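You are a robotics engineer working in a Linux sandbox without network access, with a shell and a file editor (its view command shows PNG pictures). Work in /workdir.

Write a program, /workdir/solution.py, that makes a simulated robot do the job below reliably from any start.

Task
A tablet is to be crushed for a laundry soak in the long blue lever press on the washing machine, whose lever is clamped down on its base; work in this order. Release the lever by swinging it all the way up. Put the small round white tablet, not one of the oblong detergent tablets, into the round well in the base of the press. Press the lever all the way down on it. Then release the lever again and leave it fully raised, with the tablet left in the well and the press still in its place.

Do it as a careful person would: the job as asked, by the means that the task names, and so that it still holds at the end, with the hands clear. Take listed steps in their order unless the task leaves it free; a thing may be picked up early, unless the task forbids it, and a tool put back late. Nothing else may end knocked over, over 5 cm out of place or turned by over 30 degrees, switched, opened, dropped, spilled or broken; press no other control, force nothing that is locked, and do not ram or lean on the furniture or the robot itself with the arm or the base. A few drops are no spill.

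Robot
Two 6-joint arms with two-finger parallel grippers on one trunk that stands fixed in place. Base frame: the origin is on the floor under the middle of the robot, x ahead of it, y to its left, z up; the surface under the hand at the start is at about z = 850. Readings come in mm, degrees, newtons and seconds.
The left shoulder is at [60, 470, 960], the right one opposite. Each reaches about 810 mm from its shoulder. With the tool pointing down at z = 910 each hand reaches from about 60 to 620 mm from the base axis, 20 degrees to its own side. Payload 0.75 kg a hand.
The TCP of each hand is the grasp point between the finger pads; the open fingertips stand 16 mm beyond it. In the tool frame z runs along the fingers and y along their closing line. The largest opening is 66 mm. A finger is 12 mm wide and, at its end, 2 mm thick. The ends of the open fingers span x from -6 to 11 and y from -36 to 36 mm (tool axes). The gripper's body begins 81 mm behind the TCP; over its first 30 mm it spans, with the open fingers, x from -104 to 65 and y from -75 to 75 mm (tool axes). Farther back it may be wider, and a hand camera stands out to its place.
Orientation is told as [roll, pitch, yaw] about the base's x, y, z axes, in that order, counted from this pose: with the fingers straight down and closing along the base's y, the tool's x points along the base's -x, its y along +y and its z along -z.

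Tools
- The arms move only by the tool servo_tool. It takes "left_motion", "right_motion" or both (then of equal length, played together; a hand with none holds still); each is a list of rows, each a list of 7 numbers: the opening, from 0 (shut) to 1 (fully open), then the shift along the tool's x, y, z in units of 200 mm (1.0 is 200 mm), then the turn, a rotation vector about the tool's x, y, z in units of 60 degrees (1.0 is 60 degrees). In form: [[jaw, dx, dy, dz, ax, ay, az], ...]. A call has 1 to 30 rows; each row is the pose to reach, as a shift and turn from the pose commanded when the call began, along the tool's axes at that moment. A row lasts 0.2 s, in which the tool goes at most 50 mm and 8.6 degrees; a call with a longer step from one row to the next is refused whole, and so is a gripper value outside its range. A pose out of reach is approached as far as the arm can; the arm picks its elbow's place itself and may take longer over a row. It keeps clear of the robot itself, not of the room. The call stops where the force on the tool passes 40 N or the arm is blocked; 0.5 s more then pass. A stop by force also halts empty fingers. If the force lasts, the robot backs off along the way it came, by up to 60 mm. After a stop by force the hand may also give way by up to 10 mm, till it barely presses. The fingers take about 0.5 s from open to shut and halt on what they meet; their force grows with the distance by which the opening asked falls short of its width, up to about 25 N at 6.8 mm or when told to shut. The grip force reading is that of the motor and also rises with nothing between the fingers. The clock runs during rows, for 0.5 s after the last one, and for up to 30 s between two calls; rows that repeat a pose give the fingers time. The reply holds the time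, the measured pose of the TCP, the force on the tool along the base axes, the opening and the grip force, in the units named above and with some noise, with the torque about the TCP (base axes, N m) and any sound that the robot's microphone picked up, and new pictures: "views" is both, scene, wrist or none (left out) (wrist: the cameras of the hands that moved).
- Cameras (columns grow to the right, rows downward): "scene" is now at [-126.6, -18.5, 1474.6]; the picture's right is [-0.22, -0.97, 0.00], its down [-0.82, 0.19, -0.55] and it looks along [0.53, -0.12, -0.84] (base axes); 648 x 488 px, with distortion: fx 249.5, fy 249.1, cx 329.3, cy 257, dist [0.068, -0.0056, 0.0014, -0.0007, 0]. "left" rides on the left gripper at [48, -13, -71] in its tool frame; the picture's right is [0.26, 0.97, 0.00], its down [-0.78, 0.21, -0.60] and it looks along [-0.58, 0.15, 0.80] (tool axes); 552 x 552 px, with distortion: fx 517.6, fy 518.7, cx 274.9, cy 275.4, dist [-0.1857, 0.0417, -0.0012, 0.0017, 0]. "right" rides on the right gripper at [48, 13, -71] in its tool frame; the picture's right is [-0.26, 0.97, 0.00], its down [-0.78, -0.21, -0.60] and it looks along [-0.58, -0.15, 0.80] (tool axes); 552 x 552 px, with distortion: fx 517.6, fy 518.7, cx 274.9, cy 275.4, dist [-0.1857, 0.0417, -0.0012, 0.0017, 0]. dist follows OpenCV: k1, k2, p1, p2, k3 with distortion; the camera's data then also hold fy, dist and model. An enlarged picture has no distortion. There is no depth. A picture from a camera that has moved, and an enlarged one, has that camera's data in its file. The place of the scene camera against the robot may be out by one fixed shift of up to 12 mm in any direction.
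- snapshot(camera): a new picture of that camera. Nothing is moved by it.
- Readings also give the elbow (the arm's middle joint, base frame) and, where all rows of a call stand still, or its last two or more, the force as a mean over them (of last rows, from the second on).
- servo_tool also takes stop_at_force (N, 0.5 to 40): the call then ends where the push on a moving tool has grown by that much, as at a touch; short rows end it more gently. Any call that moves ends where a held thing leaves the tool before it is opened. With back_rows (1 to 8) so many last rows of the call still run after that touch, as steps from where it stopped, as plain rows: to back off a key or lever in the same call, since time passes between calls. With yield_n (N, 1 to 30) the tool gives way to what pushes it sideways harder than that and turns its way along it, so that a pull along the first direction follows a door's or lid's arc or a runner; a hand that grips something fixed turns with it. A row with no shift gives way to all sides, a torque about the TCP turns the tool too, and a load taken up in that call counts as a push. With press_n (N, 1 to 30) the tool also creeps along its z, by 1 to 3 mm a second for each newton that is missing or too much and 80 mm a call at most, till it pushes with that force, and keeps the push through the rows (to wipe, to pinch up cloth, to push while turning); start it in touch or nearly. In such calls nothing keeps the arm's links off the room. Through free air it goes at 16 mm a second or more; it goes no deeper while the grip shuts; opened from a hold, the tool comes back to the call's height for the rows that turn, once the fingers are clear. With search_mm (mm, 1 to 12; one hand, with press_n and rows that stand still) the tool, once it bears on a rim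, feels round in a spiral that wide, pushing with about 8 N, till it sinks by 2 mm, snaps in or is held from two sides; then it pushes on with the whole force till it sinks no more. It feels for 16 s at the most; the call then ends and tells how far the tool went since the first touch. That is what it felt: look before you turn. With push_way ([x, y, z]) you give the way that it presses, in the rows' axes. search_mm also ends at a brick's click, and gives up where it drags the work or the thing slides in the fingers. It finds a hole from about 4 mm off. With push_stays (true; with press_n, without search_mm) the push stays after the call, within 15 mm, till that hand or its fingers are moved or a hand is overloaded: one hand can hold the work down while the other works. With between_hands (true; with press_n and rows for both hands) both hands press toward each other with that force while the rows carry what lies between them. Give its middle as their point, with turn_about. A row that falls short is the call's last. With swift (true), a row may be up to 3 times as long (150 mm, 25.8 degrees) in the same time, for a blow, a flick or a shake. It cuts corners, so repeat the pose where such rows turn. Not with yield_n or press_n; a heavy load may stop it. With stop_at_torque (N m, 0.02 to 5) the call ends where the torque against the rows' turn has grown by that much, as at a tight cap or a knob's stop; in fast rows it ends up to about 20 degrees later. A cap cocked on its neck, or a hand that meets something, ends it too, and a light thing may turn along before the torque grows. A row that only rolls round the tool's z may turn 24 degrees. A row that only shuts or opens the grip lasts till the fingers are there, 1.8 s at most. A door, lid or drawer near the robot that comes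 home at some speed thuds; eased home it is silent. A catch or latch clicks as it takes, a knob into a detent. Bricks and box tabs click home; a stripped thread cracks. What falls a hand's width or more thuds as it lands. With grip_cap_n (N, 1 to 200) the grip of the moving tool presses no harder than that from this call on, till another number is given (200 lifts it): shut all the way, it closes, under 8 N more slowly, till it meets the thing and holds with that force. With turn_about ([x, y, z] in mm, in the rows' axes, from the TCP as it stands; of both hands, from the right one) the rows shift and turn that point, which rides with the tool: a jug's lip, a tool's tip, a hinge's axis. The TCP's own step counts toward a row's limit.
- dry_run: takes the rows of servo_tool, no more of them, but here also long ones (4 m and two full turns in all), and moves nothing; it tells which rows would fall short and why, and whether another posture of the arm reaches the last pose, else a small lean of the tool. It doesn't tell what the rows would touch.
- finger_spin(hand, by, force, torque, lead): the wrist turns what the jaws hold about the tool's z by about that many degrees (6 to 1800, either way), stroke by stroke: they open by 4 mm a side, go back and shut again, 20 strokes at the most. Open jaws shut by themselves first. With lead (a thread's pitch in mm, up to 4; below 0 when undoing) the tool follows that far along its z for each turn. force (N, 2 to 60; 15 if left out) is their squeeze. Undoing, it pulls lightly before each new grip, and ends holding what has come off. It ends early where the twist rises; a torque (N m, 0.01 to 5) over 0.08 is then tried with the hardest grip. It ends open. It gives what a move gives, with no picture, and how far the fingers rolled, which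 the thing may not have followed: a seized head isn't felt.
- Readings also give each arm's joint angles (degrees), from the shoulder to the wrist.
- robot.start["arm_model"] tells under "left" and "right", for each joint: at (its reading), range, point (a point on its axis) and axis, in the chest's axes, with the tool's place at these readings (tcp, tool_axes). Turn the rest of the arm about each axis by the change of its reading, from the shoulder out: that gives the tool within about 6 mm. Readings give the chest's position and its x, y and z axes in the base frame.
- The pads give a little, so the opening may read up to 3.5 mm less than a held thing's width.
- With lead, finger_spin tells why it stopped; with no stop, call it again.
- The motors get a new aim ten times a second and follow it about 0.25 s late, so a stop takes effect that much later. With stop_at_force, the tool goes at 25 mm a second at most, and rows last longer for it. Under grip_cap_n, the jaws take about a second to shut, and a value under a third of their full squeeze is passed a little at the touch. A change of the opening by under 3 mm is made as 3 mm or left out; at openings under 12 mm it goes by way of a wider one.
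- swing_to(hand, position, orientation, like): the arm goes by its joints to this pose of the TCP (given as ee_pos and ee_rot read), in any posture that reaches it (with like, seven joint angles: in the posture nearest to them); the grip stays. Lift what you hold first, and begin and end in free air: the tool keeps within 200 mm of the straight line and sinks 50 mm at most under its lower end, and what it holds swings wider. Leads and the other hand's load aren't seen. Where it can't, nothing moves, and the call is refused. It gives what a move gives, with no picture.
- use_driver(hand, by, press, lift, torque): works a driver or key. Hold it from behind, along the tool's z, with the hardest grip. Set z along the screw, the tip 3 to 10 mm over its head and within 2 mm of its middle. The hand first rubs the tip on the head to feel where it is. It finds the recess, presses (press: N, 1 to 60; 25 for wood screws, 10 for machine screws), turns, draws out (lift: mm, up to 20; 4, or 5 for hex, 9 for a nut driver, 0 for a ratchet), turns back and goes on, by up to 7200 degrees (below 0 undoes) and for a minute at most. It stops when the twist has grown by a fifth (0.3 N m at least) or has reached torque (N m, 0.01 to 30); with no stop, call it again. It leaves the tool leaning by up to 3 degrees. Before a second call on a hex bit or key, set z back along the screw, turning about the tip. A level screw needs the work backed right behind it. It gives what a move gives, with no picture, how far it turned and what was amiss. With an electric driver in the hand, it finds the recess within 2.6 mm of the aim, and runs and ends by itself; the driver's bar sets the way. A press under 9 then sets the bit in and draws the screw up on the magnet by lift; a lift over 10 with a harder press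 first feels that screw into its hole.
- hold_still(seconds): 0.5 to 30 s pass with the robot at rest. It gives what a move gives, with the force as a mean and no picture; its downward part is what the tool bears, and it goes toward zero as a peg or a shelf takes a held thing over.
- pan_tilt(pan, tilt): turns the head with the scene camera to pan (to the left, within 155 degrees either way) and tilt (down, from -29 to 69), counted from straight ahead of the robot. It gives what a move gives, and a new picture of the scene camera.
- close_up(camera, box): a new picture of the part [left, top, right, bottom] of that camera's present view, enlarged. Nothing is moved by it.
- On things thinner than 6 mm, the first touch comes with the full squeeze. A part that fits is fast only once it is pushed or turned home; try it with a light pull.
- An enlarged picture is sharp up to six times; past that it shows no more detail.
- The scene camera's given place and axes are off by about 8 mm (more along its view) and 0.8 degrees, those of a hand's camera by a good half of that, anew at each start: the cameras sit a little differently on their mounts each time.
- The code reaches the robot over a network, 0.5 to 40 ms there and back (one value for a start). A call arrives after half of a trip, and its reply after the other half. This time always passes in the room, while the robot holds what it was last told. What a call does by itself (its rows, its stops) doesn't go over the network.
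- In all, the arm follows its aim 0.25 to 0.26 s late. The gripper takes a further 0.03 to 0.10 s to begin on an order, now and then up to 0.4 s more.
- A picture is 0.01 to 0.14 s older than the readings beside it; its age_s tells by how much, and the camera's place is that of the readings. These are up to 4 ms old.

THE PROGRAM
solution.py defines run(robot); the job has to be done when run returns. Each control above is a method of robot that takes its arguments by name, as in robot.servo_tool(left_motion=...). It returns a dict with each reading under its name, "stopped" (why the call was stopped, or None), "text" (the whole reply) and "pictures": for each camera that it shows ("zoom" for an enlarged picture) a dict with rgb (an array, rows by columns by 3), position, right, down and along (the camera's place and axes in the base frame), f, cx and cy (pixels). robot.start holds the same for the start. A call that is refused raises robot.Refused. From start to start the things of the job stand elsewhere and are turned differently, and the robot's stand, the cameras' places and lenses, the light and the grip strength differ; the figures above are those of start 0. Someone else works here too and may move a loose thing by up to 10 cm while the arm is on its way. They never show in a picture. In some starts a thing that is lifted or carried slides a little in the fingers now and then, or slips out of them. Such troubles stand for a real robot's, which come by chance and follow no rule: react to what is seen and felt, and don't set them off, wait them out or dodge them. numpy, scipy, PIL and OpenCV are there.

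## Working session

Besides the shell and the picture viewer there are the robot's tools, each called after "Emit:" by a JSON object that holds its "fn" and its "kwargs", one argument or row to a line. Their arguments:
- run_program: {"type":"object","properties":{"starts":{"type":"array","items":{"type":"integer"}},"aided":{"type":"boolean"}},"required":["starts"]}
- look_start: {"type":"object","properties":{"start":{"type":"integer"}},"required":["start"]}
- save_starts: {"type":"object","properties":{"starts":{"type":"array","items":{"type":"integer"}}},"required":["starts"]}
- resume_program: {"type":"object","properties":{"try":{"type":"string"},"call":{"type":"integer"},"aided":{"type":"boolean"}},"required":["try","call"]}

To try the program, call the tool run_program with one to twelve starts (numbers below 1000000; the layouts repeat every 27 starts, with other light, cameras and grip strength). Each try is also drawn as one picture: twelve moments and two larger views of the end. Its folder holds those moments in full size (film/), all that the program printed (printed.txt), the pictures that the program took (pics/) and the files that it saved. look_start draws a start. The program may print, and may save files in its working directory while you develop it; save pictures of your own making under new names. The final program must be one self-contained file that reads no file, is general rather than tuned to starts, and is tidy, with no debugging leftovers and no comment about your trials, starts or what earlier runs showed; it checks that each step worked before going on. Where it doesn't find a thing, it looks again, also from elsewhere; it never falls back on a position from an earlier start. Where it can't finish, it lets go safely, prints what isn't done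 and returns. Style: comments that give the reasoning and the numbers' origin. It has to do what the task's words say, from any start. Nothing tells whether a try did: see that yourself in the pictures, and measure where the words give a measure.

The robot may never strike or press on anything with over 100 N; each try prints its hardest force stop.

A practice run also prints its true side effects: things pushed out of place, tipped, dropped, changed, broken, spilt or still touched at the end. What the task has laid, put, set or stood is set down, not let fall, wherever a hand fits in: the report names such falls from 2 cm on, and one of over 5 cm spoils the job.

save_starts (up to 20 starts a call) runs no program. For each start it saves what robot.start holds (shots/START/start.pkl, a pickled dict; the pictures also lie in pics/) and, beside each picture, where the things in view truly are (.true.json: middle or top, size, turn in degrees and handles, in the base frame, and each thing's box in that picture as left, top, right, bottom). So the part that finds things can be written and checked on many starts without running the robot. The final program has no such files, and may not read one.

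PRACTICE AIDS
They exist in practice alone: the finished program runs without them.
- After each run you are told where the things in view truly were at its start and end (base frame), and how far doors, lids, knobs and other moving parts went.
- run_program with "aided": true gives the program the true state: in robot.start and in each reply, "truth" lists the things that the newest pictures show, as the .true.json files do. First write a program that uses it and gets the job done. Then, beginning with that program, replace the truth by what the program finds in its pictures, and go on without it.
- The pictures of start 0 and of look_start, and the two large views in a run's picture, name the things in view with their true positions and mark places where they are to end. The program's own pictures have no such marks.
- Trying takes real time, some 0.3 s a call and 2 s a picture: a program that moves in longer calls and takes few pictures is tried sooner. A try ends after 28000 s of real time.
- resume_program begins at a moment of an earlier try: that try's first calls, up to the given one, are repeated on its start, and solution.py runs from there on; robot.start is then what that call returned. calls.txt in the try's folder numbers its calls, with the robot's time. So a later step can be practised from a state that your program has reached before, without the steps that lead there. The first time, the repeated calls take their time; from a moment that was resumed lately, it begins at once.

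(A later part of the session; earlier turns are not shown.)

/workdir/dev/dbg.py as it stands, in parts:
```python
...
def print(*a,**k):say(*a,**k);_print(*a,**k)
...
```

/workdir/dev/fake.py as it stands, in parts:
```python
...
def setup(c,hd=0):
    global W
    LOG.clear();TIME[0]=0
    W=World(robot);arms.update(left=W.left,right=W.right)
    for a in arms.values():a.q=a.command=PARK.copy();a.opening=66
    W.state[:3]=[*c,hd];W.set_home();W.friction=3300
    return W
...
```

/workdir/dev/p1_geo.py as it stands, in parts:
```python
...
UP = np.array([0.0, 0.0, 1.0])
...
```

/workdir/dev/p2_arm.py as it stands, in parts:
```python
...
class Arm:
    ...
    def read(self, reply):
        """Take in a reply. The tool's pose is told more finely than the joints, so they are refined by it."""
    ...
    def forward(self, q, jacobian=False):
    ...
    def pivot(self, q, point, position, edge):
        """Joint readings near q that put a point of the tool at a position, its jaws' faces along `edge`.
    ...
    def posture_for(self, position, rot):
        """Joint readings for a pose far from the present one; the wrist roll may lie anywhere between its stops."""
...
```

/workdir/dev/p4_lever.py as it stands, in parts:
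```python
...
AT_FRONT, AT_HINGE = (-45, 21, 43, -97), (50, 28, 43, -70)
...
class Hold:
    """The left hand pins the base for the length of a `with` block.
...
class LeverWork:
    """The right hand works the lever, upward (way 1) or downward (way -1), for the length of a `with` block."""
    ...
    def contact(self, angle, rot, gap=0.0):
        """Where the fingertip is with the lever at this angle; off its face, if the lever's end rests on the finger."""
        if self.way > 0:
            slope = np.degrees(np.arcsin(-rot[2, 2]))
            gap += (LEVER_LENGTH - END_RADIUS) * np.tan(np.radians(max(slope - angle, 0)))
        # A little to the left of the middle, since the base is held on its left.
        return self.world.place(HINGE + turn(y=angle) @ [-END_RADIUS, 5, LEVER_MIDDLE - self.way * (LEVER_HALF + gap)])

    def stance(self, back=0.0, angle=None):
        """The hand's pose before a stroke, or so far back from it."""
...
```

```bash
cd /workdir/dev; cat p1_geo.py; cat p3_press.py
```

```text
from contextlib import suppress
from itertools import product

import cv2
import numpy as np
from scipy.linalg import block_diag
from scipy.ndimage import gaussian_filter, map_coordinates, shift
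from scipy.optimize import least_squares

# ------------------------------------------------------------------ geometry
# Millimetres and degrees throughout. A pose is (position, rotation matrix).

UP = np.array([0.0, 0.0, 1.0])
TOOL_DOWN = np.diag([-1.0, 1.0, -1.0])      # the tool's axes at roll = pitch = yaw = 0
TOP_Z = 850.0                               # top of the washing machine


class Trouble(Exception):
    """A step that can't be finished; the text says what isn't done."""


class Slip(Exception):
    """Something didn't go as planned; letting go, looking again and starting over may mend it."""


def check(condition, complaint):
    if not condition:
        raise Slip(complaint)


def turn(x=0.0, y=0.0, z=0.0):
    """Rotation matrix of a rotation vector."""
    return cv2.Rodrigues(np.radians([x, y, z]))[0]


def rotvec(rot):
    return np.degrees(cv2.Rodrigues(np.ascontiguousarray(rot))[0].ravel())


def unit(v):
    return v / np.maximum(np.linalg.norm(v, axis=-1, keepdims=True), 1e-9)


def from_rpy(rpy):
    return turn(z=rpy[2]) @ turn(y=rpy[1]) @ turn(x=rpy[0]) @ TOOL_DOWN


def to_rpy(rot):
    m = rot @ TOOL_DOWN
    return np.degrees([np.arctan2(m[2, 1], m[2, 2]), -np.arcsin(m[2, 0]), np.arctan2(m[1, 0], m[0, 0])])


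def leaning(tilt, heading):
    """Tool axes with the fingers `tilt` off straight down, pointing toward `heading`.

    The jaws close level and the camera is on the upper side, from where it
    looks down past the fingertips at the work.
    """
    return turn(z=heading) @ turn(y=-tilt) @ TOOL_DOWN @ turn(z=180)


class Camera:
    """A picture with its lens and a pose (columns of `axes`: right, down, along)."""

    def __init__(self, picture, position=None, axes=None):
        self.picture = picture
        self.position = np.array(picture["position"], float) if position is None else position
        self.axes = np.column_stack([picture[k] for k in ("right", "down", "along")]) if axes is None else axes
        self.focal = np.array([picture["f"], picture.get("fy", picture["f"])], float)
        self.centre = np.array([picture["cx"], picture["cy"]], float)
        self.dist = np.array(picture.get("dist", np.zeros(5)), float)

    def nudged(self, error, about=None):
        """The camera shifted by error[:3] and turned by error[3:] about a point (its own place)."""
        about = self.position if about is None else about
        rot = turn(*error[3:])
        return Camera(self.picture, about + rot @ (self.position - about) + error[:3], rot @ self.axes)

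    def within(self, origin, rot):
        """The same camera, told in the frame that has this pose."""
        return Camera(self.picture, (self.position - origin) @ rot, rot.T @ self.axes)

    def project(self, points):
        local = (np.atleast_2d(points) - self.position) @ self.axes
        x, y = (local[:, :2] / np.maximum(local[:, 2:], 1.0)).T
        k1, k2, p1, p2, k3 = self.dist
        r2 = x * x + y * y
        k = 1 + r2 * (k1 + r2 * (k2 + r2 * k3))
        bent = np.column_stack([x * k + 2 * p1 * x * y + p2 * (r2 + 2 * x * x),
                                y * k + p1 * (r2 + 2 * y * y) + 2 * p2 * x * y])
        return bent * self.focal + self.centre

    def on_level(self, pixels, z):
        """The points at height z that these pixels show."""
        bent = (np.atleast_2d(pixels).astype(float) - self.centre) / self.focal
        flat = cv2.undistortPoints(bent[:, None], np.eye(3), self.dist)[:, 0]
        rays = np.column_stack([flat, np.ones(len(flat))]) @ self.axes.T
        return self.position + rays * ((z - self.position[2]) / np.minimum(rays[:, 2:], -1e-3))


def sample(image, pixels, outside=np.nan):
    return map_coordinates(image, [pixels[..., 1], pixels[..., 0]], order=1, cval=outside)


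def find_steps(image, pixels, normals, reach, least, allowed):
    """Seek along each normal, within `reach` pixels, the steepest rise of `image`.

    allowed(before, after) gets the pixels 4 px either side of each candidate.
    Returns which normals met a rise of `least` per pixel, and where.
    """
    offsets = np.arange(-reach - 1, reach + 1.5)
    line = pixels[:, None] + normals[:, None] * offsets[:, None]
    slope = np.nan_to_num(np.gradient(sample(image, line), axis=1))
    side = 4 * normals[:, None]
    score = np.where(allowed(line - side, line + side), slope, 0)
    best = score[:, 1:-1].argmax(axis=1) + 1
    rows = np.arange(len(best))
    a, b, c = slope[rows, best - 1], slope[rows, best], slope[rows, best + 1]
    found = (score[rows, best] > least) & (b >= a) & (b >= c)
    peak = offsets[best] + 0.5 * (a - c) / np.minimum(a - 2 * b + c, -1e-6)
    return found, pixels + normals * peak[:, None]


# ------------------------------------------------------------------ the press
# Its frame: origin on the machine's top under the middle of the base, x toward
# the hinge, z up. The sizes come from edge fits to pictures from all sides.

HINGE = np.array([80.0, 0.0, 36.0])
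WELL, WELL_RADIUS = np.array([30.0, 0.0, 16.0]), 20.0       # middle of the well's floor
RIM_RADIUS, RIM_Z = 27.3, 19.0              # outer top edge of the steel ring
RAM = np.array([-50.0, 0.0, -12.0])         # middle of the steel ram, from the hinge of the lowered lever
LEVER_TRAVEL = 100.0                        # from clamped down to its upper stop
LEVER = 1                                   # its place in press_parts
CUBE = np.array([[x, y, z] for x in (-1, 1) for y in (-1, 1) for z in (-1, 1)])


def press_parts(angle):
    """Base, lever and the two cheeks as rounded boxes: middle, half sizes, rounding, axes."""
    flat, swung = np.eye(3), turn(y=angle)
    return [(np.array([0, 0, 5.0]), np.array([100, 37.5, 5.0]), 3.5, flat),
            (HINGE + swung @ [-90, 0, 1.0], np.array([100.3, 15, 5.2]), 3.5, swung),
            (np.array([78, 22.4, 26.0]), np.array([17.5, 3.7, 18]), 2.0, flat),
            (np.array([78, -22.4, 26.0]), np.array([17.5, 3.7, 18]), 2.0, flat)]


def crosses(eye, points, part):
    """Whether the lines of sight through these points meet a box."""
    middle, half, _, axes = part
    start, ways = (eye - middle) @ axes, (points - eye) @ axes + 1e-9
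    a, b = (-half - start) / ways, (half - start) / ways
    return np.minimum(a, b).max(axis=1) < np.maximum(a, b).min(axis=1)


def contour_marks(eye, parts):
    """Marks, 4 mm apart, on the box edges that bound each part as seen from `eye`: part, edge's axis, place."""
    marks = []
    for index, (middle, half, rounding, axes) in enumerate(parts):
        local, core = (eye - middle) @ axes, half - rounding
        for axis in range(3):
            i, j = (axis + 1) % 3, (axis + 2) % 3
            count = max(1, int(core[axis] / 2))
            for si, sj in ((-1, -1), (-1, 1), (1, -1), (1, 1)):
                if (si * local[i] > core[i]) != (sj * local[j] > core[j]):
                    place = np.zeros((count, 3))
                    place[:, i], place[:, j], place[:, axis] = si, sj, (2 * np.arange(count) + 1) / count - 1
                    marks += [(index, axis, *p) for p in place]
    return np.array(marks)


def contour(eye, parts, marks):
    """The points where lines of sight graze the rounded edges at these marks, outward normals, edge directions."""
    index, axis = marks[:, :2].astype(int).T
    middle, half, rounding, axes = (np.array(column)[index] for column in zip(*parts))
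    core = middle + np.einsum("nij,nj->ni", axes, marks[:, 2:] * (half - rounding[:, None]))
    along = axes[np.arange(len(axis)), :, axis]
    normals = unit(np.cross(along, core - eye))
    normals *= np.sign((normals * (core - middle)).sum(axis=1))[:, None]
    return core + rounding[:, None] * normals, normals, along


def balanced(rgb):
    """The picture with its colour cast taken out, by its light grey parts."""
    rgb = rgb.astype(float)
    high, low = rgb.max(axis=2), rgb.min(axis=2)
    grey = (high > 110) & (high < 250) & (high - low < 0.2 * high)
    if grey.sum() < 500:
        return rgb
    cast = np.median(rgb[grey], axis=0)
    return rgb * cast.mean() / cast


def blueness(rgb):
    rgb = balanced(rgb)
    return gaussian_filter(rgb[..., 2] - rgb[..., 0], 1)


def silhouette(camera, angle, shape):
    """Mask of the press, for a camera given in the frame of the press."""
    mask = np.zeros(shape, np.uint8)
    for middle, half, _, axes in press_parts(angle):
        corners = camera.project(middle + (CUBE * half) @ axes.T)
        cv2.fillConvexPoly(mask, cv2.convexHull(np.clip(corners, -3000, 3000).astype(np.int32)), 1)
    return mask


def rough_press(camera, angles):
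    """The x, y, heading and lever angle at which the silhouette best covers the strong blue of a picture, or None."""
    strong = (blueness(camera.picture["rgb"]) > 45).astype(np.float32)
    best, best_score = None, 0.5            # the steel parts cost it up to 0.3; other blue things score under 0.4
    for heading, angle in product(range(-40, 41, 8), angles):
        origin = camera.on_level(np.array(strong.shape[::-1]) * [0.5, 0.6], TOP_Z)[0]
        for _ in range(3):                  # drawn anew at each better place, for the perspective
            model = silhouette(camera.within(origin, turn(z=heading)), angle, strong.shape).astype(np.float32)
            halo = cv2.dilate(model, np.ones((21, 21), np.uint8))
            u, v, width, height = cv2.boundingRect(halo.astype(np.uint8))
            if width == 0:
                break
            match = cv2.matchTemplate(strong, (2 * model - halo)[v:v + height, u:u + width], cv2.TM_CCORR)
            _, score, _, corner = cv2.minMaxLoc(match)
            origin = camera.on_level(camera.project(origin) + np.subtract(corner, (u, v)), TOP_Z)[0]
        else:
            score /= max(model.sum(), 3000)                 # a sliver at the picture's edge doesn't count
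            if score > best_score:
                best, best_score = [*origin[:2], heading, angle], score
    return best


class PressEdges:
    """The edges of the press that a camera should see: its outline, and the far half of the well's rim."""

    def __init__(self, camera, angle, blue, hidden):
        self.blue, self.hidden = blue, hidden
        eye, parts = camera.position, press_parts(angle)
        ram = (HINGE + parts[LEVER][3] @ RAM, np.array([18, 18, 9.0]), 0, parts[LEVER][3])
        marks = contour_marks(eye, parts)
        points, outward, along = contour(eye, parts, marks)
        free = ~crosses(eye, points, ram) | (np.linalg.norm(points - eye, axis=1) < np.linalg.norm(ram[0] - eye) - 20)
        for index, part in enumerate(parts):
            free &= (marks[:, 0] == index) | ~crosses(eye, points + 1.5 * outward, part)
        around = np.radians(np.arange(0, 360, 8))
        spokes = np.column_stack([np.cos(around), np.sin(around), 0 * around])
        rim = [WELL[0], 0, RIM_Z] + RIM_RADIUS * spokes
        far = ((rim - eye) * spokes).sum(axis=1) > 0
        for part in parts[1:] + [ram]:
            far &= ~crosses(eye, rim + 1.5 * spokes, part) & ~crosses(eye, rim - 1.5 * spokes, part)
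        across = unit(np.cross(np.cross(UP, spokes), rim - eye))
        inward = -across * np.sign((across * spokes).sum(axis=1))[:, None]     # from blue to steel
        self.marks, self.rim = marks[free], rim[far]
        points, outward = np.vstack([points[free], rim[far]]), np.vstack([outward[free], inward[far]])
        self.pixels = camera.project(points)
        self.normals = unit(camera.project(points + 0.5 * outward) - self.pixels)
        self.expected = ((sample(hidden, self.pixels) == 0) & (sample(hidden, self.pixels + 5 * self.normals) == 0)
                         & ((points - eye) @ camera.axes[:, 2] > 20))
        # Pixels of outline that each mark stands for: few where an edge is seen end-on.
        along = np.vstack([along[free], np.cross(UP, spokes)[far]])
        self.lengths = np.linalg.norm(camera.project(points + 4 * along) - self.pixels, axis=1) * self.expected
        # An edge fits within 2 px, or from close by within the 1.5 mm to which the model's roundings are good.
        self.tolerance = np.maximum(2.0, 1.5 * camera.focal[0] / np.linalg.norm(points - eye, axis=1))
        self.on_lever = np.r_[self.marks[:, 0] == LEVER, np.zeros(len(self.rim), bool)]
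        self.found, self.edges = self.expected, self.pixels

    def seek(self, reach):
        """Find each edge by itself, within `reach` pixels."""
        def blue_to_other(inside, outside):
            return ((sample(self.blue, inside) > 22) & (sample(self.blue, outside) < 28)
                    & (sample(self.hidden, inside) == 0) & (sample(self.hidden, outside) == 0))

        found, self.edges = find_steps(-self.blue, self.pixels, self.normals, reach, 4, blue_to_other)
        self.found = found & self.expected

    def seek_whole(self, reach):
        """Shift the outline as a whole to where it best has blue inside and none outside."""
        shifts = np.array(list(product(range(-reach, reach + 1, 8), repeat=2)))
        pixels, normals = self.pixels[self.expected] + shifts[:, None], self.normals[self.expected]
        score = sum((sample(self.blue, pixels - gap * normals) > 40) & (sample(self.blue, pixels + gap * normals) < 28)
                    for gap in (8, 16, 30)) @ self.lengths[self.expected]
        self.edges = self.pixels + shifts[np.argmax(score - 0.5 * np.linalg.norm(shifts, axis=1))]

    def misfit(self, camera, angle):
        """Pixels from each edge of the model to the one found; 0 where none was."""
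        points = np.vstack([contour(camera.position, press_parts(angle), self.marks)[0], self.rim])
        return np.where(self.found, ((camera.project(points) - self.edges) * self.normals).sum(axis=1), 0)


class World:
    """A Kalman estimate of the press's place and of the errors of the robot's own readings.

    Every look at the press refines both, so a hand that has looked at it from
    close by knows its fingertips against the press to about a millimetre.
    """

    PRESS, SCENE = slice(0, 3), slice(3, 9)                 # x, y, heading; shift and turn of the scene camera
    # The side view is always taken in one posture. With joint offsets of its
    # own, which then stay the same, it tells truly how far the press has moved.
    OFFSETS = {"left": slice(9, 15), "right": slice(15, 21), "side view": slice(21, 27)}
    HOME = slice(27, 29)                    # where the press belongs; this too is known better with every look
    # What the robot's data sheet allows the scene camera, and joint offsets
    # that give the hands its few millimetres and 2 to 6 degrees.
    SPREAD = np.array([30, 30, 10] + [10, 10, 10, 0.8, 0.8, 0.8] + [0.7, 0.7, 1.0, 2.5, 2.5, 3.0] * 3 + [1, 1])
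    # What those offsets leave unexplained in a single look.
    LOOK_SPREAD = np.array([0.5, 0.5, 0.5, 0.25, 0.25, 0.25])

    def __init__(self, robot):
        self.robot = robot
        self.left, self.right = Arm(robot, "left"), Arm(robot, "right")
        self.left.other, self.right.other = self.right, self.left
        self.state = np.zeros(len(self.SPREAD))
        self.covariance = np.diag(self.SPREAD ** 2)
        right, side = self.OFFSETS["right"], self.OFFSETS["side view"]      # one arm, so mostly the same offsets
        self.covariance[right, side] = self.covariance[side, right] = 0.85 * self.covariance[right, right]
        self.looked_from, self.overview = {}, None
        self.left_astray = None             # how far from home the hands left the press; None while they move it
        self.angle, self.done = 0.0, 0      # the lever's angle; how many steps of the job are done
        self.friction, self.pinning = 3000.0, 30.0          # N mm that the hinge takes; most newtons on the base

    def frame(self, state=None):
        x, y, heading = (self.state if state is None else state)[self.PRESS]
        return np.array([x, y, TOP_Z]), turn(z=heading)

    def place(self, point):
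        """A point of the press in the base frame."""
        origin, rot = self.frame()
        return origin + rot @ point

    def local(self, point):
        """A point of the base frame in that of the press."""
        origin, rot = self.frame()
        return (point - origin) @ rot

    @property
    def astray(self):
        return self.state[:2] - self.state[self.HOME]

    def set_home(self):
        """The press belongs where it is now: that part of the state becomes a copy of its place, errors and all."""
        copy = np.r_[:self.HOME.start, 0, 1]
        self.state, self.covariance = self.state[copy], self.covariance[np.ix_(copy, copy)]
        self.covariance[self.HOME, self.HOME] += 0.1 * np.eye(2)
        self.left_astray = np.zeros(2)

    def scene_camera(self, picture, state=None):
        return Camera(picture).nudged((self.state if state is None else state)[self.SCENE])

    def loosen(self, place, heading):
        """Allow for the press having moved since the last look."""
        self.covariance[self.PRESS, self.PRESS] += np.diag([place ** 2, place ** 2, heading ** 2])

    def update(self, picture, arm=None, view=None, angle_spread=1.0):
        """Fit the press in a hand's picture, or with no arm in a scene picture. False if it doesn't fit."""
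        blue = blueness(picture["rgb"])
        hidden = arm.finger_mask(blue.shape) if arm else np.zeros(blue.shape)
        hidden = np.maximum(hidden, cv2.morphologyEx(((picture["rgb"].max(axis=2) < 70) & (blue < 8)).astype(float),
                                                     cv2.MORPH_OPEN, np.ones((15, 15))))     # the other hand
        if arm:                             # the offsets change with the posture, so the newest look counts most
            own, moved = self.OFFSETS[view], np.abs(arm.q - self.looked_from.get(view, arm.q)).max()
            self.covariance[own, own] += np.diag(self.SPREAD[own] * min(moved / 100, 0.5)) ** 2
            self.looked_from[view] = arm.q
        # Fitted are the state, this look's own error and the lever's angle, all in units of their spread.
        size = len(self.state)
        prior = np.r_[self.state, np.zeros(6), np.clip(self.angle, 0, LEVER_TRAVEL)]
        root = block_diag(np.linalg.cholesky(self.covariance), np.diag(self.LOOK_SPREAD * (1 if arm else 0.1)), angle_spread)

        def unpack(z):
            s = prior + root @ z
            if arm:
                camera = arm.camera(picture, s[own]).nudged(s[size:-1], about=arm.pose[0])
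            else:
                camera = self.scene_camera(picture, s).nudged(s[size:-1])
            return camera.within(*self.frame(s)), s[-1]

        def refine(wide, angle_guess):
            z = np.r_[np.zeros(size + 6), angle_guess]
            for reach in wide + (40, 24, 12, 6, 4):
                edges = PressEdges(*unpack(z), blue, hidden)
                if reach in wide:
                    edges.seek_whole(reach)
                else:
                    edges.seek(reach)
                for _ in range(4):                          # Gauss-Newton with Cauchy weights
                    misfit = edges.misfit(*unpack(z))
                    jac = np.array([edges.misfit(*unpack(z + 1e-3 * e)) - misfit for e in np.eye(len(z))]).T / 1e-3
                    weight = np.minimum(edges.lengths / 6, 1) / ((reach / 5) ** 2 + misfit ** 2)
                    information = jac.T @ (jac * weight[:, None]) + np.eye(len(z))
                    z = z - np.linalg.solve(information, jac.T @ (weight * misfit) + z)
            edges.seek(10)
            fitting = edges.lengths * (edges.found & (np.abs(edges.misfit(*unpack(z))) < edges.tolerance))
            # The share of the outline that fits, lever and rest alike; 250 px is the least that is trusted.
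            share = min(fitting.sum() / max(edges.lengths.sum(), 250),
                        (fitting[edges.on_lever].sum() + 60) / (edges.lengths[edges.on_lever].sum() + 60))
            note(share - z @ z / 400, unpack(z), edges, fitting > 0, z)
            return share - z @ z / 400, z, information

        # Before its first look a hand can be 25 mm off, which takes the wide search.
        fits = []
        for start in (((), 0), ((144, 64), 0), ((64,), 1.5), ((64,), -1.5)):
            fits.append(refine(*start))
            if fits[-1][0] > 0.88:
                break
        quality, z, information = max(fits, key=lambda fit: fit[0])
        if quality < 0.5:
            return False
        result = prior + root @ z
        self.state, self.angle = result[:size], result[-1]
        self.covariance = (root @ np.linalg.solve(information, root.T))[:size, :size]
        for hand in (self.left, self.right):
            hand.offset = self.state[self.OFFSETS[hand.side]]
        return True

    def look(self, arm, angle_spread=1.0, view=None):
        """Refine the estimate by a hand's picture; a second one is fitted more freely."""
        if not self.update(arm.snapshot(), arm, view or arm.side, angle_spread):
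            self.loosen(8, 3)
            check(self.update(arm.snapshot(), arm, view or arm.side, 2 * angle_spread), "the press isn't where it was")

    def side_look(self):
        """Look with base and lever in one picture, from 330 mm to the side: that tells the lever's angle best."""
        hand = self.right
        rot = self.frame()[1] @ leaning(24, 75) @ turn(z=180)
        eye = self.place([25, 0, 80]) - 330 * rot @ hand.mount.axes[:, 2]
        hand.opening = FULL_OPEN
        check(hand.travel(hand.posture_for(eye - rot @ hand.mount.position, rot)), "the way to the side view is blocked")
        self.look(hand, angle_spread=5, view="side view")
        say(f'side view {self.angle:.1f} {self.astray} {self.state[2]:.1f}',tru(self))

    def zoom(self, points, margin):
        """An enlarged scene picture round these points of the room."""
        height, width = self.overview["rgb"].shape[:2]
        pixels = self.scene_camera(self.overview).project(points)
        low, high = pixels.min(axis=0) - margin, pixels.max(axis=0) + margin
        box = np.clip(np.r_[low, high], 0, [width, height, width, height])
        return self.robot.close_up(camera="scene", box=[int(v) for v in box])["pictures"]["zoom"]

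    def survey(self):
        """Find the press in the scene camera, with both hands out of the way; from other head poses if need be."""
        wide = [[x, y, TOP_Z + z] for x in (250, 680) for y in (-200, 200) for z in (0, 150)]
        angles, angle_spread = [self.angle], 3.0
        for pan, tilt in ((0, 45), (0, 45), (20, 35), (-20, 55)):
            self.overview = self.robot.pan_tilt(pan=pan, tilt=tilt)["pictures"]["scene"]
            found = rough_press(self.scene_camera(self.zoom(wide, 0)), angles)
            if found is not None:
                if np.linalg.norm(found[:2] - self.state[:2]) > 15 or abs(found[2] - self.state[2]) > 8:
                    self.state[self.PRESS] = found[:3]
                    self.loosen(20, 6)
                self.loosen(8, 3)
                self.angle = found[3]
                corners = [self.place(middle + axes @ (corner * half))
                           for middle, half, _, axes in press_parts(self.angle) for corner in CUBE]
                if self.update(self.zoom(corners, 14), angle_spread=angle_spread):
                    return
            angles, angle_spread = np.arange(0, LEVER_TRAVEL + 1, 10), 8.0
        raise Trouble("the press isn't to be seen")

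    def start_over(self):
        """Park both hands and find the press and its lever anew."""
        for _ in range(3):
            self.right.park()
            self.left.park()
            self.survey()
            with suppress(Slip):
                self.side_look()
                if self.left_astray is not None and np.linalg.norm(self.astray - self.left_astray) > 20:
                    self.set_home()         # someone else has moved it, so that is its place now
                self.left_astray = self.astray
                return
        raise Trouble("the press isn't to be seen from the side")

    def persist(self, step, *arguments):
        """Do a step of the job. After a slip, look at everything anew and go on from how things then stand."""
        for _ in range(6):
            try:
                return step(*arguments)
            except Slip as slip:
                complaint = str(slip)
                print(f"{complaint}; looking again")
                self.start_over()
        raise Trouble(complaint)
```

```bash
cd /workdir/dev; cat p5_tablet.py; cat fake.py; cat t_reach.py; cat x_lab.py; cat e77.py; cat ../lg.sh
```

```text
# ------------------------------------------------------------------ the tablet

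TABLET_RADIUS, TABLET_HALF = 9.0, 3.0
OUTLINE_RADIUS = 8.9                        # its rim has 16 facets
SOAP_TOP = 26.0                             # the highest thing near the press that the tablet can lie on
GRIP = HEEL + [1.7, 0, 1.0]                 # under the held tablet's middle: level with the heel, 2 mm ahead
GRIP_FORCE = 10                             # newtons; a tablet splits at about 30
SEAT = WELL - [7, 0, 0]                     # the farther from the hinge it lies, the lower the lever gets
# Ways to take it: tilt, and heading from the line of the arm. In that line the wrist roll is at its stop, so a
# held tablet stays on one side of it. The first two suit the well; the others, a tablet beside the soap or the base.
APPROACHES = ((30, -18), (30, 20), (30, -40), (15, -40), (35, 45), (15, 45))
PICK_OPEN = 30.0                            # 6 mm to spare on either side of the tablet
IN_WELL = 16.0                              # it has 11 mm of play there, and against the wall it is seen up to 4 mm farther out
SPOKES = np.array([turn(z=around)[:, 0] for around in range(0, 360, 15)])      # directions in which its outline is tested
GRID = 0.5                                  # mm to a pixel of a view from above


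def seek_tablet(camera, near, span, heights):
    """The best likeness of the tablet within `span` of a place, lying on one of these heights: score and middle.

    The score is the share of its outline that has an edge, for a white inside: 0.7 or more
    on the soap, 0.45 to 0.7 on the white top or in the well, and up to 0.35 for other things.
    """
    rgb = cv2.GaussianBlur(balanced(camera.picture["rgb"]).astype(np.float32), (0, 0), 0.8)
    steps = np.arange(-span - 14, span + 14.1, GRID)
    best = 0.0, near
    for height in heights:
        grid = np.stack(np.broadcast_arrays(near[0] + steps[:, None], near[1] + steps, TOP_Z + height + TABLET_HALF), -1)
        pixels = camera.project(grid.reshape(-1, 3)).reshape(*grid.shape[:2], 2).astype(np.float32)
        view = cv2.remap(rgb, pixels, None, cv2.INTER_LINEAR, borderMode=cv2.BORDER_REPLICATE)
        shade = 220 * np.log(view + 20)     # like grey levels in full light, and with as much contrast in shadow
        slope_x, slope_y = (gaussian_filter(shade, (0.8, 0.8, 0), order=order) for order in ((1, 0, 0), (0, 1, 0)))
        sight = grid[len(steps) // 2, len(steps) // 2] - camera.position
        side = 0.6 * TABLET_HALF * sight[:2] / sight[2]     # seen aslant, its bevelled side lengthens it
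        score = np.zeros(grid.shape[:2])
        for spoke in SPOKES[:, :2]:
            x, y = spoke
            across = np.linalg.norm(slope_x * x + slope_y * y, axis=2)
            along = np.linalg.norm(slope_y * x - slope_x * y, axis=2)
            edge = np.clip((across - 1.5 * along) / (across + 4), 0, 1)
            offset = (OUTLINE_RADIUS * spoke + side * np.tanh(4 * side @ spoke)) / GRID
            score += shift(edge, -offset, order=1) / len(SPOKES)
        inside = cv2.blur(view, (21, 21))
        score *= (inside.min(axis=2) > 0.75 * inside.max(axis=2)) & (inside.min(axis=2) > 40)
        peak = np.unravel_index(score.argmax(), score.shape)
        if score[peak] > best[0]:
            best = score[peak], grid[peak]
    return best


def ground(world, camera, points):
    """The height of what a picture from above shows at these points.

    The machine's top is white, the base is blue, and anything else that is coloured is taken for the soap.
    """
    rgb = balanced(camera.picture["rgb"])
    coloured = (np.ptp(rgb, axis=2) > 0.2 * rgb.max(axis=2)) & (rgb.max(axis=2) > 40)
    heights = sample(coloured * np.where(rgb[..., 2] > rgb[..., 0], BASE_TOP, SOAP_TOP), camera.project(points), 0)
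    off_well = np.linalg.norm((world.local(points) - WELL)[:, :2], axis=1)
    return np.select([off_well < WELL_RADIUS, off_well < RIM_RADIUS], [WELL[2], RIM_Z], heights)


class TabletWork:
    """Taking the tablet from where it lies to the well."""

    def __init__(self, world):
        self.world, self.hand = world, world.right
        self.approach, self.misses = APPROACHES[0], 0

    def pose(self, point, up=0.0, approach=None):
        """The hand's pose with the tablet's underside, held or to be held, so far over a point."""
        tilt, heading = approach or self.approach
        x, y, _ = point - self.hand.shoulder
        rot = leaning(tilt, np.degrees(np.arctan2(y, x)) + heading)
        return point + up * UP - rot @ GRIP, rot

    def underside(self):
        position, rot = self.hand.pose
        return position + rot @ GRIP

    def hover(self, point, back):
        """Bring the open hand to look at a point from so far back along its fingers."""
        hand, (position, rot) = self.hand, self.pose(point)
        hand.opening = FULL_OPEN
        check(hand.travel(hand.posture_for(position - (back + 50) * rot[:, 2], rot)), "the way to the tablet is blocked")
        check(hand.go(position - back * rot[:, 2], rot), "the way to the tablet is blocked")

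    def withdraw(self):
        position, rot = self.hand.pose
        with suppress(Slip):
            self.hand.go(position - 30 * rot[:, 2], step=8)
            self.hand.go(position - 110 * rot[:, 2])

    def views(self):
        """Cameras and the squares to search with them: from the head, then from the hand all round the soap."""
        world, hand = self.world, self.hand
        hand.park()
        for y in (-130, 130):
            near = world.place([0, y, SOAP_TOP / 2])
            yield world.scene_camera(world.zoom([near], 54)), near, 130
        for x, y in ((-10, -50), (-50, -150), (50, -150), (-10, -230), (-40, 60)):
            near = world.place([x, y, SOAP_TOP / 2])
            with suppress(Slip):
                self.hover(near, 120)
                yield hand.camera(hand.snapshot()), near, 70

    def find(self):
        best = 0, None
        for camera, near, span in self.views():
            found = seek_tablet(camera, near, span, [SOAP_TOP / 2])
            say('seek',round(found[0],2),self.world.local(found[1]));keep(camera,near,span,[13])
            best = max(best, found, key=lambda f: f[0])
            if best[0] > 0.6:
                break
        check(best[0] > 0.37, "the tablet isn't to be seen")
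        return best[1] - TABLET_HALF * UP

    def sight(self, near):
        """Where the tablet's underside is by a picture from close by, and that picture's camera."""
        self.hover(near, 70)
        camera = self.hand.camera(self.hand.snapshot())
        score, middle = seek_tablet(camera, near, 50, (0, SOAP_TOP / 2, SOAP_TOP))
        check(score > 0.4, "the tablet isn't where it was seen")
        height = np.percentile(ground(self.world, camera, middle + 13 * SPOKES), 60)        # of what it lies on
        say('sight',round(score,2),self.world.local(middle),height,trutab(self.world));keep(camera,near,50,(0,13,26))
        return camera.on_level(camera.project(middle), TOP_Z + height + TABLET_HALF)[0] - TABLET_HALF * UP, camera

    def choose_approach(self, place, camera):
        """The way in which the fingers would sink least into what stands round the tablet; after a miss, the next best."""
        fingers = np.array([[2.7 + x * (5 + back / 5), side * (PICK_OPEN / 2 + y * (2 + back / 4)), 16 - back]
                            for x, y, side, back in product((-1, 0, 1), (0, 1), (-1, 1), range(0, 32, 4))])
        costs = []
        for approach in APPROACHES:
            position, rot = self.pose(place, 4, approach)
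            points = position + fingers @ rot.T
            sunk = np.maximum(TOP_Z + ground(self.world, camera, points) - points[:, 2], 0).sum()
            with suppress(Slip):
                self.hand.posture_for(*self.pose(place, 22, approach))
                costs.append((sunk, len(costs), approach))
        say('approach',[(round(c[0]),c[2]) for c in sorted(costs)])
        check(costs, "the tablet is out of reach")
        self.approach = sorted(costs)[self.misses % len(costs)][2]

    def touch_down(self, point):
        """Lower the hand till it trails its way by 2.5 mm, then take the load off."""
        hand = self.hand
        hand.settle(*self.pose(point, 8), within=0.8)
        for depth in (4, 9, 14, 19):
            check(hand.go(*self.pose(point, -depth), step=4), "the hand met something")
            say('down',depth,self.underside()-point,hand.force)
            if self.underside()[2] > point[2] - depth + 2.5:
                break
        hand.send([hand.q + SAG + hand.strain(hand.q, 3 * UP)] * 2)      # within the joints' friction

    @property
    def holding(self):
        return self.hand.opening == 0 and 13 < self.hand.width < 20

    def pick(self, place, camera):
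        hand = self.hand
        self.choose_approach(place, camera)
        if self.approach != APPROACHES[0]:
            place, _ = self.sight(place)
        hand.opening = PICK_OPEN
        check(hand.go(*self.pose(place, 22)), "the way to the tablet is blocked")
        # A last look, in the hand's shadow and so with a lower score, for the last millimetres.
        score, middle = seek_tablet(hand.camera(hand.snapshot()), place, 10, [place[2] - TOP_Z])
        say('close',round(score,2),middle-place)
        check(score > 0.3, "the tablet isn't where it was seen")
        place = middle - TABLET_HALF * UP
        self.misses += 1
        check(hand.go(*self.pose(place, 8), step=6), "the way to the tablet is blocked")
        self.touch_down(place)
        hand.jaws(0, rows=3, grip_cap_n=GRIP_FORCE)
        say('grip',hand.width,hand.reply['right_gripper_force'],self.underside()-place)
        check(self.holding, "the tablet isn't between the fingers")
        self.misses = 0

    def carry(self, point):
        """Take the tablet over a point, just clear of the soap so that it can't fall far."""
        undisturbed = self.hand.go(*self.pose(point * [1, 1, 0], TOP_Z + SOAP_TOP + 8), step=12)
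        say('carry',self.hand.width,trutab(self.world))
        check(self.holding, "the tablet has slipped from the fingers")
        check(undisturbed, "the way to the well is blocked")

    def set_down(self, point):
        hand = self.hand
        self.touch_down(point)
        hand.jaws(23, rows=3)
        hand.go(*self.pose(self.underside(), 18), step=6)
        hand.jaws(FULL_OPEN, rows=2)

    def take_to_well(self):
        """If that fails with the tablet still in the hand, it is laid back where it was."""
        world = self.world
        origin, approach = self.underside(), self.approach
        try:
            self.carry(origin)
            self.approach = APPROACHES[0 if approach[1] < 0 else 1]
            self.carry(world.place(SEAT))
            world.look(self.hand)
            self.set_down(world.place(SEAT))
        finally:
            if self.holding:
                self.approach = approach
                self.carry(origin)
                self.set_down(origin)

    def seat(self):
        """See that the tablet lies in the well, and where in the frame of the press."""
        world, hand = self.world, self.hand
        world.look(hand)
        camera = hand.camera(hand.reply["pictures"]["right"])
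        score, middle = seek_tablet(camera, world.place(WELL), IN_WELL, [WELL[2]])
        say('seat',round(score,2),world.local(middle),trutab(world),tru(world));keep(camera,world.place(WELL),13,[16])
        check(score > 0.42 and self.off_well(middle) < IN_WELL, "the tablet isn't seen in the well")
        return world.local(middle)

    def off_well(self, point):
        return np.linalg.norm((self.world.local(point) - WELL)[:2])

    def inspect(self):
        self.approach = APPROACHES[0]
        try:
            self.hover(self.world.place(WELL), 30)
            return self.seat()
        finally:
            self.withdraw()

    def load(self):
        """Put the tablet into the well, unless it has fallen in. Returns where it lies there."""
        self.approach = APPROACHES[0]
        near = self.find()
        try:
            place, camera = self.sight(near)
            if self.off_well(place) > IN_WELL:
                self.pick(place, camera)
                self.take_to_well()
            return self.seat()
        finally:
            self.hand.jaws(max(self.hand.opening, 25), rows=2)
            self.withdraw()
# kinematic stand-in: records hand poses of the whole plan, reports reach and clearance
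exec(open('/workdir/dev/coll.py').read())
exec(open('/workdir/dev/p4_lever.py').read())
import os
if os.path.exists('/workdir/dev/p5_tablet.py'):exec(open('/workdir/dev/p5_tablet.py').read())
tru=lambda w:''
say=note=keep=mark=heard=trutab=lambda *a:''
LOG=[];TAG=['']
_strain=Arm.strain
Arm.strain=lambda s,q,*a,**k:np.zeros(6)
DRAG=DRAG*0;SAG=SAG*0
def play(moves,**o):
    A=list(moves);T=0
    for step in np.stack([moves[a] for a in A],axis=1):
        n=1
        for a,c in zip(A,step):
            (p0,r0),(p1,r1)=a.forward(a.q),a.forward(c);n=max(n,int(max(np.linalg.norm(p1-p0)/48,np.linalg.norm(rotvec(r1@r0.T))/8.3))+1)
        T+=.2*n
        for a,c in zip(A,step):a.q=a.command=c;a.width=a.opening
        LOG.append((TAG[0],W.angle,{s:(a.q.copy(),a.opening) for s,a in arms.items()},[a.side for a in A]))
    TIME[0]+=T+.5
    return True
TIME=[0]
def _swing(s,q):s.q=s.command=q;TIME[0]+=1
Arm.swing=_swing
def _look(s,arm,angle_spread=1,view=None):TIME[0]+=1.5
World.look=_look
def setup(c,hd=0):
    global W
    LOG.clear();TIME[0]=0
    W=World(robot);arms.update(left=W.left,right=W.right)
    for a in arms.values():a.q=a.command=PARK.copy();a.opening=66
    W.state[:3]=[*c,hd];W.set_home();W.friction=3300
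    return W
HC={}
def hpts(sign,w):
    k=(sign,round(w))
    if k not in HC:
        P=hand(sign,w,5.);HC[k]=(np.vstack(list(P.values())),np.concatenate([[n]*len(v) for n,v in P.items()]))
    return HC[k]
a_=np.radians(np.arange(0,360,15))
cyl=lambda x,y,r,z0,z1:surf([(x+r*np.cos(t),y+r*np.sin(t),z) for t in a_ for z in(z0,z1)],4)
OB={k:cKDTree(v) for k,v in dict(soap=surf(box((-37,17),(-161,-79),(0,26))),tablet=cyl(-10,-120,9,26,32),cup=cyl(160,140,30,0,60),bottle=cyl(260,20,45,0,221),sponge=surf(box((55,145),(-315,-245),(0,32))),
    base=surf(box((-100,100),(-37.5,37.5),(0,11))),cheek=np.vstack([surf(box((60,95),(19*s,26*s),(11,45)),2) for s in(1,-1)]+[cyl(30,0,27,11,19)])).items()}
LEV=cKDTree(np.vstack([surf(box((-190,10),(-15,15),(-4,6))),cyl(-50,0,18,-21,-4)]))
def report(limit=14):
    O,Rp=W.frame();res={}
    for tag,ang,st,mov in LOG:
        P={}
        for s,(q,w) in st.items():
            p,R=arms[s].forward(q);pts,names=hpts(arms[s].sign,w);P[s]=((p+pts@R.T-O)@Rp,names,p+pts@R.T)
        def put(k,d,names):
            i=d.argmin();key=(tag,k)
            if d[i]<res.get(key,(99,))[0]:res[key]=(round(d[i]),str(names[i]))
        for s in mov:
            X,names,G=P[s];body=~np.char.startswith(names,'tip')
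            for k,T in OB.items():put(s[0]+'-'+k,T.query(X[body],distance_upper_bound=40)[0],names[body])
            put(s[0]+'-top',X[body,2],names[body])
            put(s[0]+'-rtable',np.hypot(np.maximum(G[:,0]-150,0),np.maximum(G[:,2]-893,0)),names)
            if 'stroke' not in tag:
                b2=body&~np.char.startswith(names,'fing') if 'in' in tag else body
                put(s[0]+'-lever',LEV.query((X[b2]-HINGE)@turn(y=ang),distance_upper_bound=40)[0],names[b2])
            q=st[s][0];m=np.minimum(q-arms[s].limits[0],arms[s].limits[1]-q);put(s[0]+'-limit',m+8,[f'j{i+1}' for i in range(6)])
        put('hands',cKDTree(P['left'][0]).query(P['right'][0],distance_upper_bound=40)[0],P['right'][1])
    return {k:v for k,v in res.items() if v[0]<limit and k[1]!='l-base'}
exec(open('/workdir/dev/fake.py').read())
for c in[(475,-50),(490,3),(462,50),(500,3),(400,-50),(383,0),(401,50)]:
  for yaw in(-10,0,12):
    out=''
    for a0 in(70,80,90,97):
        W=setup(c,yaw);W.angle=a0;h=Hold(W,AT_FRONT);w=LeverWork(h,1);R=W.right
        try:q=R.posture_for(*w.stance())
        except Slip:out+=f' | {a0}: no stance';continue
        q0=q.copy();last=a0
        for a in np.arange(a0,112,1.):
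            try:q=R.pivot(q,w.tip,w.contact(a,R.forward(q)[1]),W.frame()[1][:,1]);last=a
            except Slip:break
        z=R.forward(q)[1][:,2]
        out+=f' | {a0}->{last:.0f} e{q0[2]:.0f} w{q0[4]:.0f}>{q[4]:.0f} h{np.degrees(np.arctan2(z[1],z[0])):.0f} d{np.degrees(np.arcsin(-z[2])):.0f}'
    print(c,yaw,out)
print(W.right.limits)

import glob,os,re
def auto_state(robot):
    t=robot.start['time'];best=(9,)
    for f in glob.glob('/workdir/runs/*/state_*.pkl'):
        run=f.split('/')[-2];n=int(re.findall(r'state_(\d+)',f)[0])
        if int(run[:3])<92:continue
        try:L=[l.split() for l in open(f'/workdir/runs/{run}/calls.txt')]
        except OSError:continue
        for l in L:
            if l and l[0]==str(n):
                d=abs(float(l[1])-t)
                if d<.3:
                    q=pickle.load(open(f,'rb'))['arms']['right']['q']
                    d+=np.abs(q-np.array(robot.start['right_joint angles'])[Arm.JOINTS]).max()
                    if d<best[0]:best=(d,run,n)
    return best[1],best[2]
def save_lab(W,hold,work):
    W.lab=dict(hold={k:v for k,v in hold.__dict__.items() if k not in('world','hand')},work={k:v for k,v in work.__dict__.items() if k not in('world','hand','hold')})
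    mark(W);print('lab',W.robot.n)
def restore(robot):
    W=load_state(robot,*auto_state(robot))
    hold=Hold(W,AT_HINGE);hold.__dict__.update(W.lab['hold'])
    work=LeverWork(hold,-1);work.__dict__.update(W.lab['work'])
    return W,hold,work
def prepare(robot,W=None,stop=11.5):
    W=W or load_state(robot,*auto_state(robot))
    hold=Hold(W,AT_HINGE).__enter__();work=LeverWork(hold,-1).__enter__()
    work.swing(21)
    aim=W.angle+1;work.stroke(aim);tr=[]
    while lev(W.robot)<-stop:
        aim-=1;work.drive([aim]*2,[1,1]);tr.append(W.angle-aim)
    W.free=np.median(tr[-5:]);W.aim=aim
    print(f'f{W.friction:.0f} free {W.free:.2f}')
    save_lab(W,hold,work);return W,hold,work
def both(robot):
    T=robot.snapshot(camera='scene')['truth']
    for c in('right','left'):
        if not any(t['name']=='tablet' for t in T):T=T+robot.snapshot(camera=c)['truth']
    l=[t['now'] for t in T if t['name']=='crusher lever'][0]
    p=[t for t in T if t['name']=='pill crusher' and 'centre' in t][0]
    t=[t for t in T if t['name']=='tablet']
    if not t:return l,'T?'
    t=t[0]
    if t['centre'][2]<-9e4:return l,'POWDER'
    if t['centre'][2]<0:return l,'BROKEN'
    d=turn(z=p['yaw']+90).T@(np.array(t['centre'])-p['centre'])
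    return l,f"T{d[0]:.0f},{d[1]:.0f}/{t['tilt']}"
def mf(a):return np.array(a.reply.get(a.side+'_mean force',a.force))
def touch(W,work):
    aim=W.aim
    while True:
        aim-=.5;work.drive([aim]*2,[1,1])
        if W.angle-aim>W.free+.55 and lev(W.robot)>-11:break
    print('contact',f'{W.angle:.2f} tr{W.angle-aim-W.free:.2f}',both(W.robot))
    return W.angle
def hands_off(W,hold,wait=3):
    hold.let_go();W.robot.hold_still(seconds=wait);r=both(W.robot)
    if r[1][0]=='T':hold.pin()
    return r
def stairs(W,hold,work,c,levels,calls):
    for e in levels:
        a=c-W.free-e;s=''
        work.drive([c,c,a,a],[.2,.6,1,1])
        for k in range(calls):
            if k:work.drive([a],[1])
            if k in(0,calls-1):
                r=both(W.robot);s+=f' | {W.angle:.2f} x{W.angle-a-W.free:.2f} F{np.linalg.norm(W.right.force):.0f} {r[0]} {r[1]} {heard(W.right)}'
        work.ease_off();r=both(W.robot);s+=f' | off {r[0]} {r[1]}'
        r=hands_off(W,hold);print(f'e{e}{s} | free {r[0]} {r[1]}')
        if r[1] in('POWDER','BROKEN') or -r[0]<c-2.5 or -r[0]>c+1:return
def gentle(W,hold,work,c,levels,rows=4):
    for e in levels:
        a=c-W.free-e;top=c-W.free+.8
        work.drive([top]*6+[(top+a)/2]+[a]*rows,[.1,.25,.45,.65,.85]+[1]*(2+rows))
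        r=both(W.robot);s=f' {W.angle:.2f} x{W.angle-a-W.free:.2f} {r[0]} {r[1]} {heard(W.right)}'
        work.drive([W.angle]*5,[.8,.6,.4,.2,0]);r=both(W.robot);s+=f' | off {r[0]} {r[1]}'
        r=hands_off(W,hold);print(f'e{e}{s} | {r[1][:1]}')
        if r[1] in('POWDER','BROKEN') or -r[0]<c-2.5 or -r[0]>c+1:return
def run(robot):
    W,hold,work=restore(robot);robot=W.robot
    aim=W.aim
    for k in range(30):
        aim-=.4;ok=work.drive([aim]*2,[1,1]);h=heard(W.right)
        x=W.angle-aim-W.free
        if x>1.9 or not ok or h:break
    print(f'x{x:.1f}',both(robot),h,f'{W.angle:.2f}')
    work.ease_off();print('off',both(robot),f'{work.felt_angle():.2f}')
    hold.let_go();robot.hold_still(seconds=4);print('left off',both(robot),f'{work.felt_angle():.2f}')
    work.leave();robot.hold_still(seconds=4)
    with suppress(Slip):W.side_look()
    print('both off',both(robot))
    W.right.park();W.left.park();robot.hold_still(seconds=20);print('parked',both(robot))
#!/bin/bash
# compact log: drops the small pressing steps
for d in "$@"; do echo "## $d"; sed 's/  *$//' /workdir/runs/$d/log.txt | awk '{l[NR]=$0} END{for(i=1;i<=NR;i++){ if(l[i]~/^>([0-9]|1[0-9])\./ && l[i+1]~/^>([0-9]|1[0-9])\./) continue; print l[i]}}' | cut -c1-150; done
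```

```bash
cd /workdir/dev; cat > t_reach2.py <<'EOF'
exec(open('/workdir/dev/fake.py').read())
for c in[(475,-50),(490,3),(462,50),(400,-50),(383,0),(401,50),(430,0)]:
  for yaw in(-10,0,12):
    out=''
    for a0 in(21,11,5):
        W=setup(c,yaw);W.angle=a0;h=Hold(W,AT_HINGE);w=LeverWork(h,-1);R=W.right
        try:q=R.posture_for(*w.stance())
        except Slip:out+=f' | {a0}: no stance';continue
        q0=q.copy();last=a0
        for a in np.arange(a0,-12,-1.):
            try:q=R.pivot(q,w.tip,w.contact(a,R.forward(q)[1]),UP);last=a
            except Slip:break
        z=R.forward(q)[1][:,2]
        out+=f' | {a0}->{last:.0f} {np.round(q0).astype(int)}>{np.round(q[[0,3,4,5]]).astype(int)} h{np.degrees(np.arctan2(z[1],z[0])):.0f} d{np.degrees(np.arcsin(-z[2])):.0f}'
    print(c,yaw,out)
print(W.right.limits)
EOF
python t_reach2.py
```

```text
(475, -50) -10  | 21->-5 [34 25 92 67 65 72]>[ 54  13  40 152] h74 d64 | 11->-5 [38 24 92 58 60 78]>[ 54  14  39 152] h74 d64 | 5->-6 [40 25 92 52 57 83]>[ 54  13  39 151] h74 d64
(475, -50) 0  | 21->-6 [33 23 95 67 66 71]>[ 53  13  40 151] h74 d66 | 11->-5 [37 23 96 58 60 76]>[ 53  14  39 149] h74 d65 | 5->-6 [39 23 95 52 58 81]>[ 53  14  39 149] h74 d65
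(475, -50) 12  | 21->-7 [31 22 97 67 67 69]>[ 52  13  42 149] h75 d68 | 11->-6 [34 21 98 58 61 74]>[ 52  13  39 150] h73 d66 | 5->-7 [37 21 98 52 58 78]>[ 52  13  39 150] h73 d66
(490, 3) -10  | 21->-4 [39 33 79 66 64 80]>[ 56  13  43 154] h74 d62 | 11->-4 [42 33 78 56 60 86]>[ 56  13  43 154] h74 d62 | 5->-5 [44 33 78 49 59 91]>[ 56  12  44 154] h75 d63
(490, 3) 0  | 21->-5 [37 31 82 66 64 78]>[ 55  13  43 153] h74 d63 | 11->-4 [41 30 82 56 60 84]>[ 55  13  42 153] h74 d63 | 5->-6 [43 31 82 50 58 88]>[ 55  13  43 153] h74 d64
(490, 3) 12  | 21->-6 [36 29 85 66 65 76]>[ 54  12  44 152] h74 d65 | 11->-5 [39 28 86 57 61 81]>[ 54  13  42 153] h74 d64 | 5->-6 [41 29 86 50 59 86]>[ 54  13  42 152] h74 d64
(462, 50) -10  | 21->-1 [45 35 75 66 59 84]>[ 60  14  39 156] h76 d57 | 11->-2 [48 35 74 55 57 92]>[ 60  13  41 156] h77 d58 | 5->-3 [50 36 72 47 56 97]>[ 60  13  43 156] h77 d59
(462, 50) 0  | 21->-2 [44 32 79 67 60 82]>[ 60  14  39 155] h76 d59 | 11->-2 [47 33 78 56 56 89]>[ 60  14  40 155] h77 d59 | 5->-4 [49 34 77 49 55 95]>[ 60  13  41 155] h77 d60
(462, 50) 12  | 21->-3 [42 30 82 67 60 79]>[ 59  14  40 154] h76 d60 | 11->-3 [45 30 83 57 57 87]>[ 59  14  39 154] h76 d60 | 5->-4 [47 31 82 50 55 92]>[ 59  13  40 154] h77 d61
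(400, -50) -10  | 21->-2 [ 41  15 107  72  58  68]>[ 61  18  28 149] h78 d58 | 11->-2 [ 45  15 107  63  52  76]>[ 61  18  29 149] h78 d59 | 5->-4 [ 47  16 106  56  49  82]>[ 61  17  30 150] h78 d60
(400, -50) 0  | 21->-3 [ 39  13 110  72  59  67]>[ 60  18  29 149] h78 d60 | 11->-3 [ 43  13 110  63  53  74]>[ 60  18  29 149] h78 d60 | 5->-4 [ 46  14 110  56  50  80]>[ 60  18  29 149] h78 d61
(400, -50) 12  | 21->-4 [ 37  12 112  72  60  65]>[ 59  17  30 149] h77 d62 | 11->-4 [ 41  11 113  63  54  72]>[ 59  18  29 148] h77 d61 | 5->-5 [ 44  12 113  57  51  77]>[ 59  17  30 148] h77 d62
(383, 0) -10  | 21->1 [ 48  19 102  73  53  73]>[ 65  20  26 149] h80 d54 | 11->0 [ 51  19 101  62  48  82]>[ 65  19  28 150] h80 d55 | 5->-2 [54 21 99 54 46 89]>[ 65  18  30 151] h81 d57
(383, 0) 0  | 21->0 [ 46  17 105  74  54  71]>[ 65  20  26 149] h80 d55 | 11->0 [ 50  17 104  63  49  80]>[ 65  19  27 150] h80 d56 | 5->-2 [ 52  18 103  55  46  87]>[ 65  18  29 150] h81 d58
(383, 0) 12  | 21->-1 [ 45  15 108  74  55  69]>[ 63  19  27 149] h79 d57 | 11->-1 [ 48  15 108  63  49  78]>[ 63  19  27 149] h80 d57 | 5->-3 [ 51  16 107  56  47  84]>[ 63  18  28 149] h80 d59
(401, 50) -10  | 21->2 [50 27 88 70 53 80]>[ 66  18  29 153] h80 d53 | 11->1 [53 28 87 58 49 90]>[ 66  17  32 154] h80 d54 | 5->-1 [55 29 85 50 49 97]>[ 66  16  34 154] h81 d56
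(401, 50) 0  | 21->1 [49 25 92 71 53 78]>[ 65  18  29 152] h80 d54 | 11->0 [53 26 91 59 49 88]>[ 65  17  31 153] h80 d55 | 5->-2 [54 27 89 51 48 94]>[ 65  16  33 153] h81 d57
(401, 50) 12  | 21->0 [48 23 95 72 54 76]>[ 64  17  30 152] h80 d56 | 11->0 [51 23 95 60 50 85]>[ 64  18  31 151] h80 d56 | 5->-2 [53 24 94 53 48 91]>[ 64  16  32 152] h80 d58
(430, 0) -10  | 21->-1 [43 24 93 70 58 75]>[ 61  16  32 152] h77 d57 | 11->-2 [47 25 92 59 53 83]>[ 61  16  34 153] h77 d58 | 5->-3 [49 26 91 52 52 89]>[ 61  15  35 152] h78 d60
(430, 0) 0  | 21->-2 [42 22 96 70 59 73]>[ 60  16  33 152] h77 d59 | 11->-2 [45 22 96 60 54 81]>[ 60  16  33 152] h77 d59 | 5->-4 [48 23 95 53 52 87]>[ 60  15  34 152] h78 d60
(430, 0) 12  | 21->-3 [40 21 99 70 60 71]>[ 59  16  34 150] h77 d61 | 11->-3 [44 20 99 60 54 79]>[ 59  16  33 151] h76 d60 | 5->-4 [46 21 99 54 52 84]>[ 59  16  34 151] h77 d61
[[-171. -100.    6. -171. -101. -171.]
 [ 171.   66.  174.  171.  122.  171.]]
```

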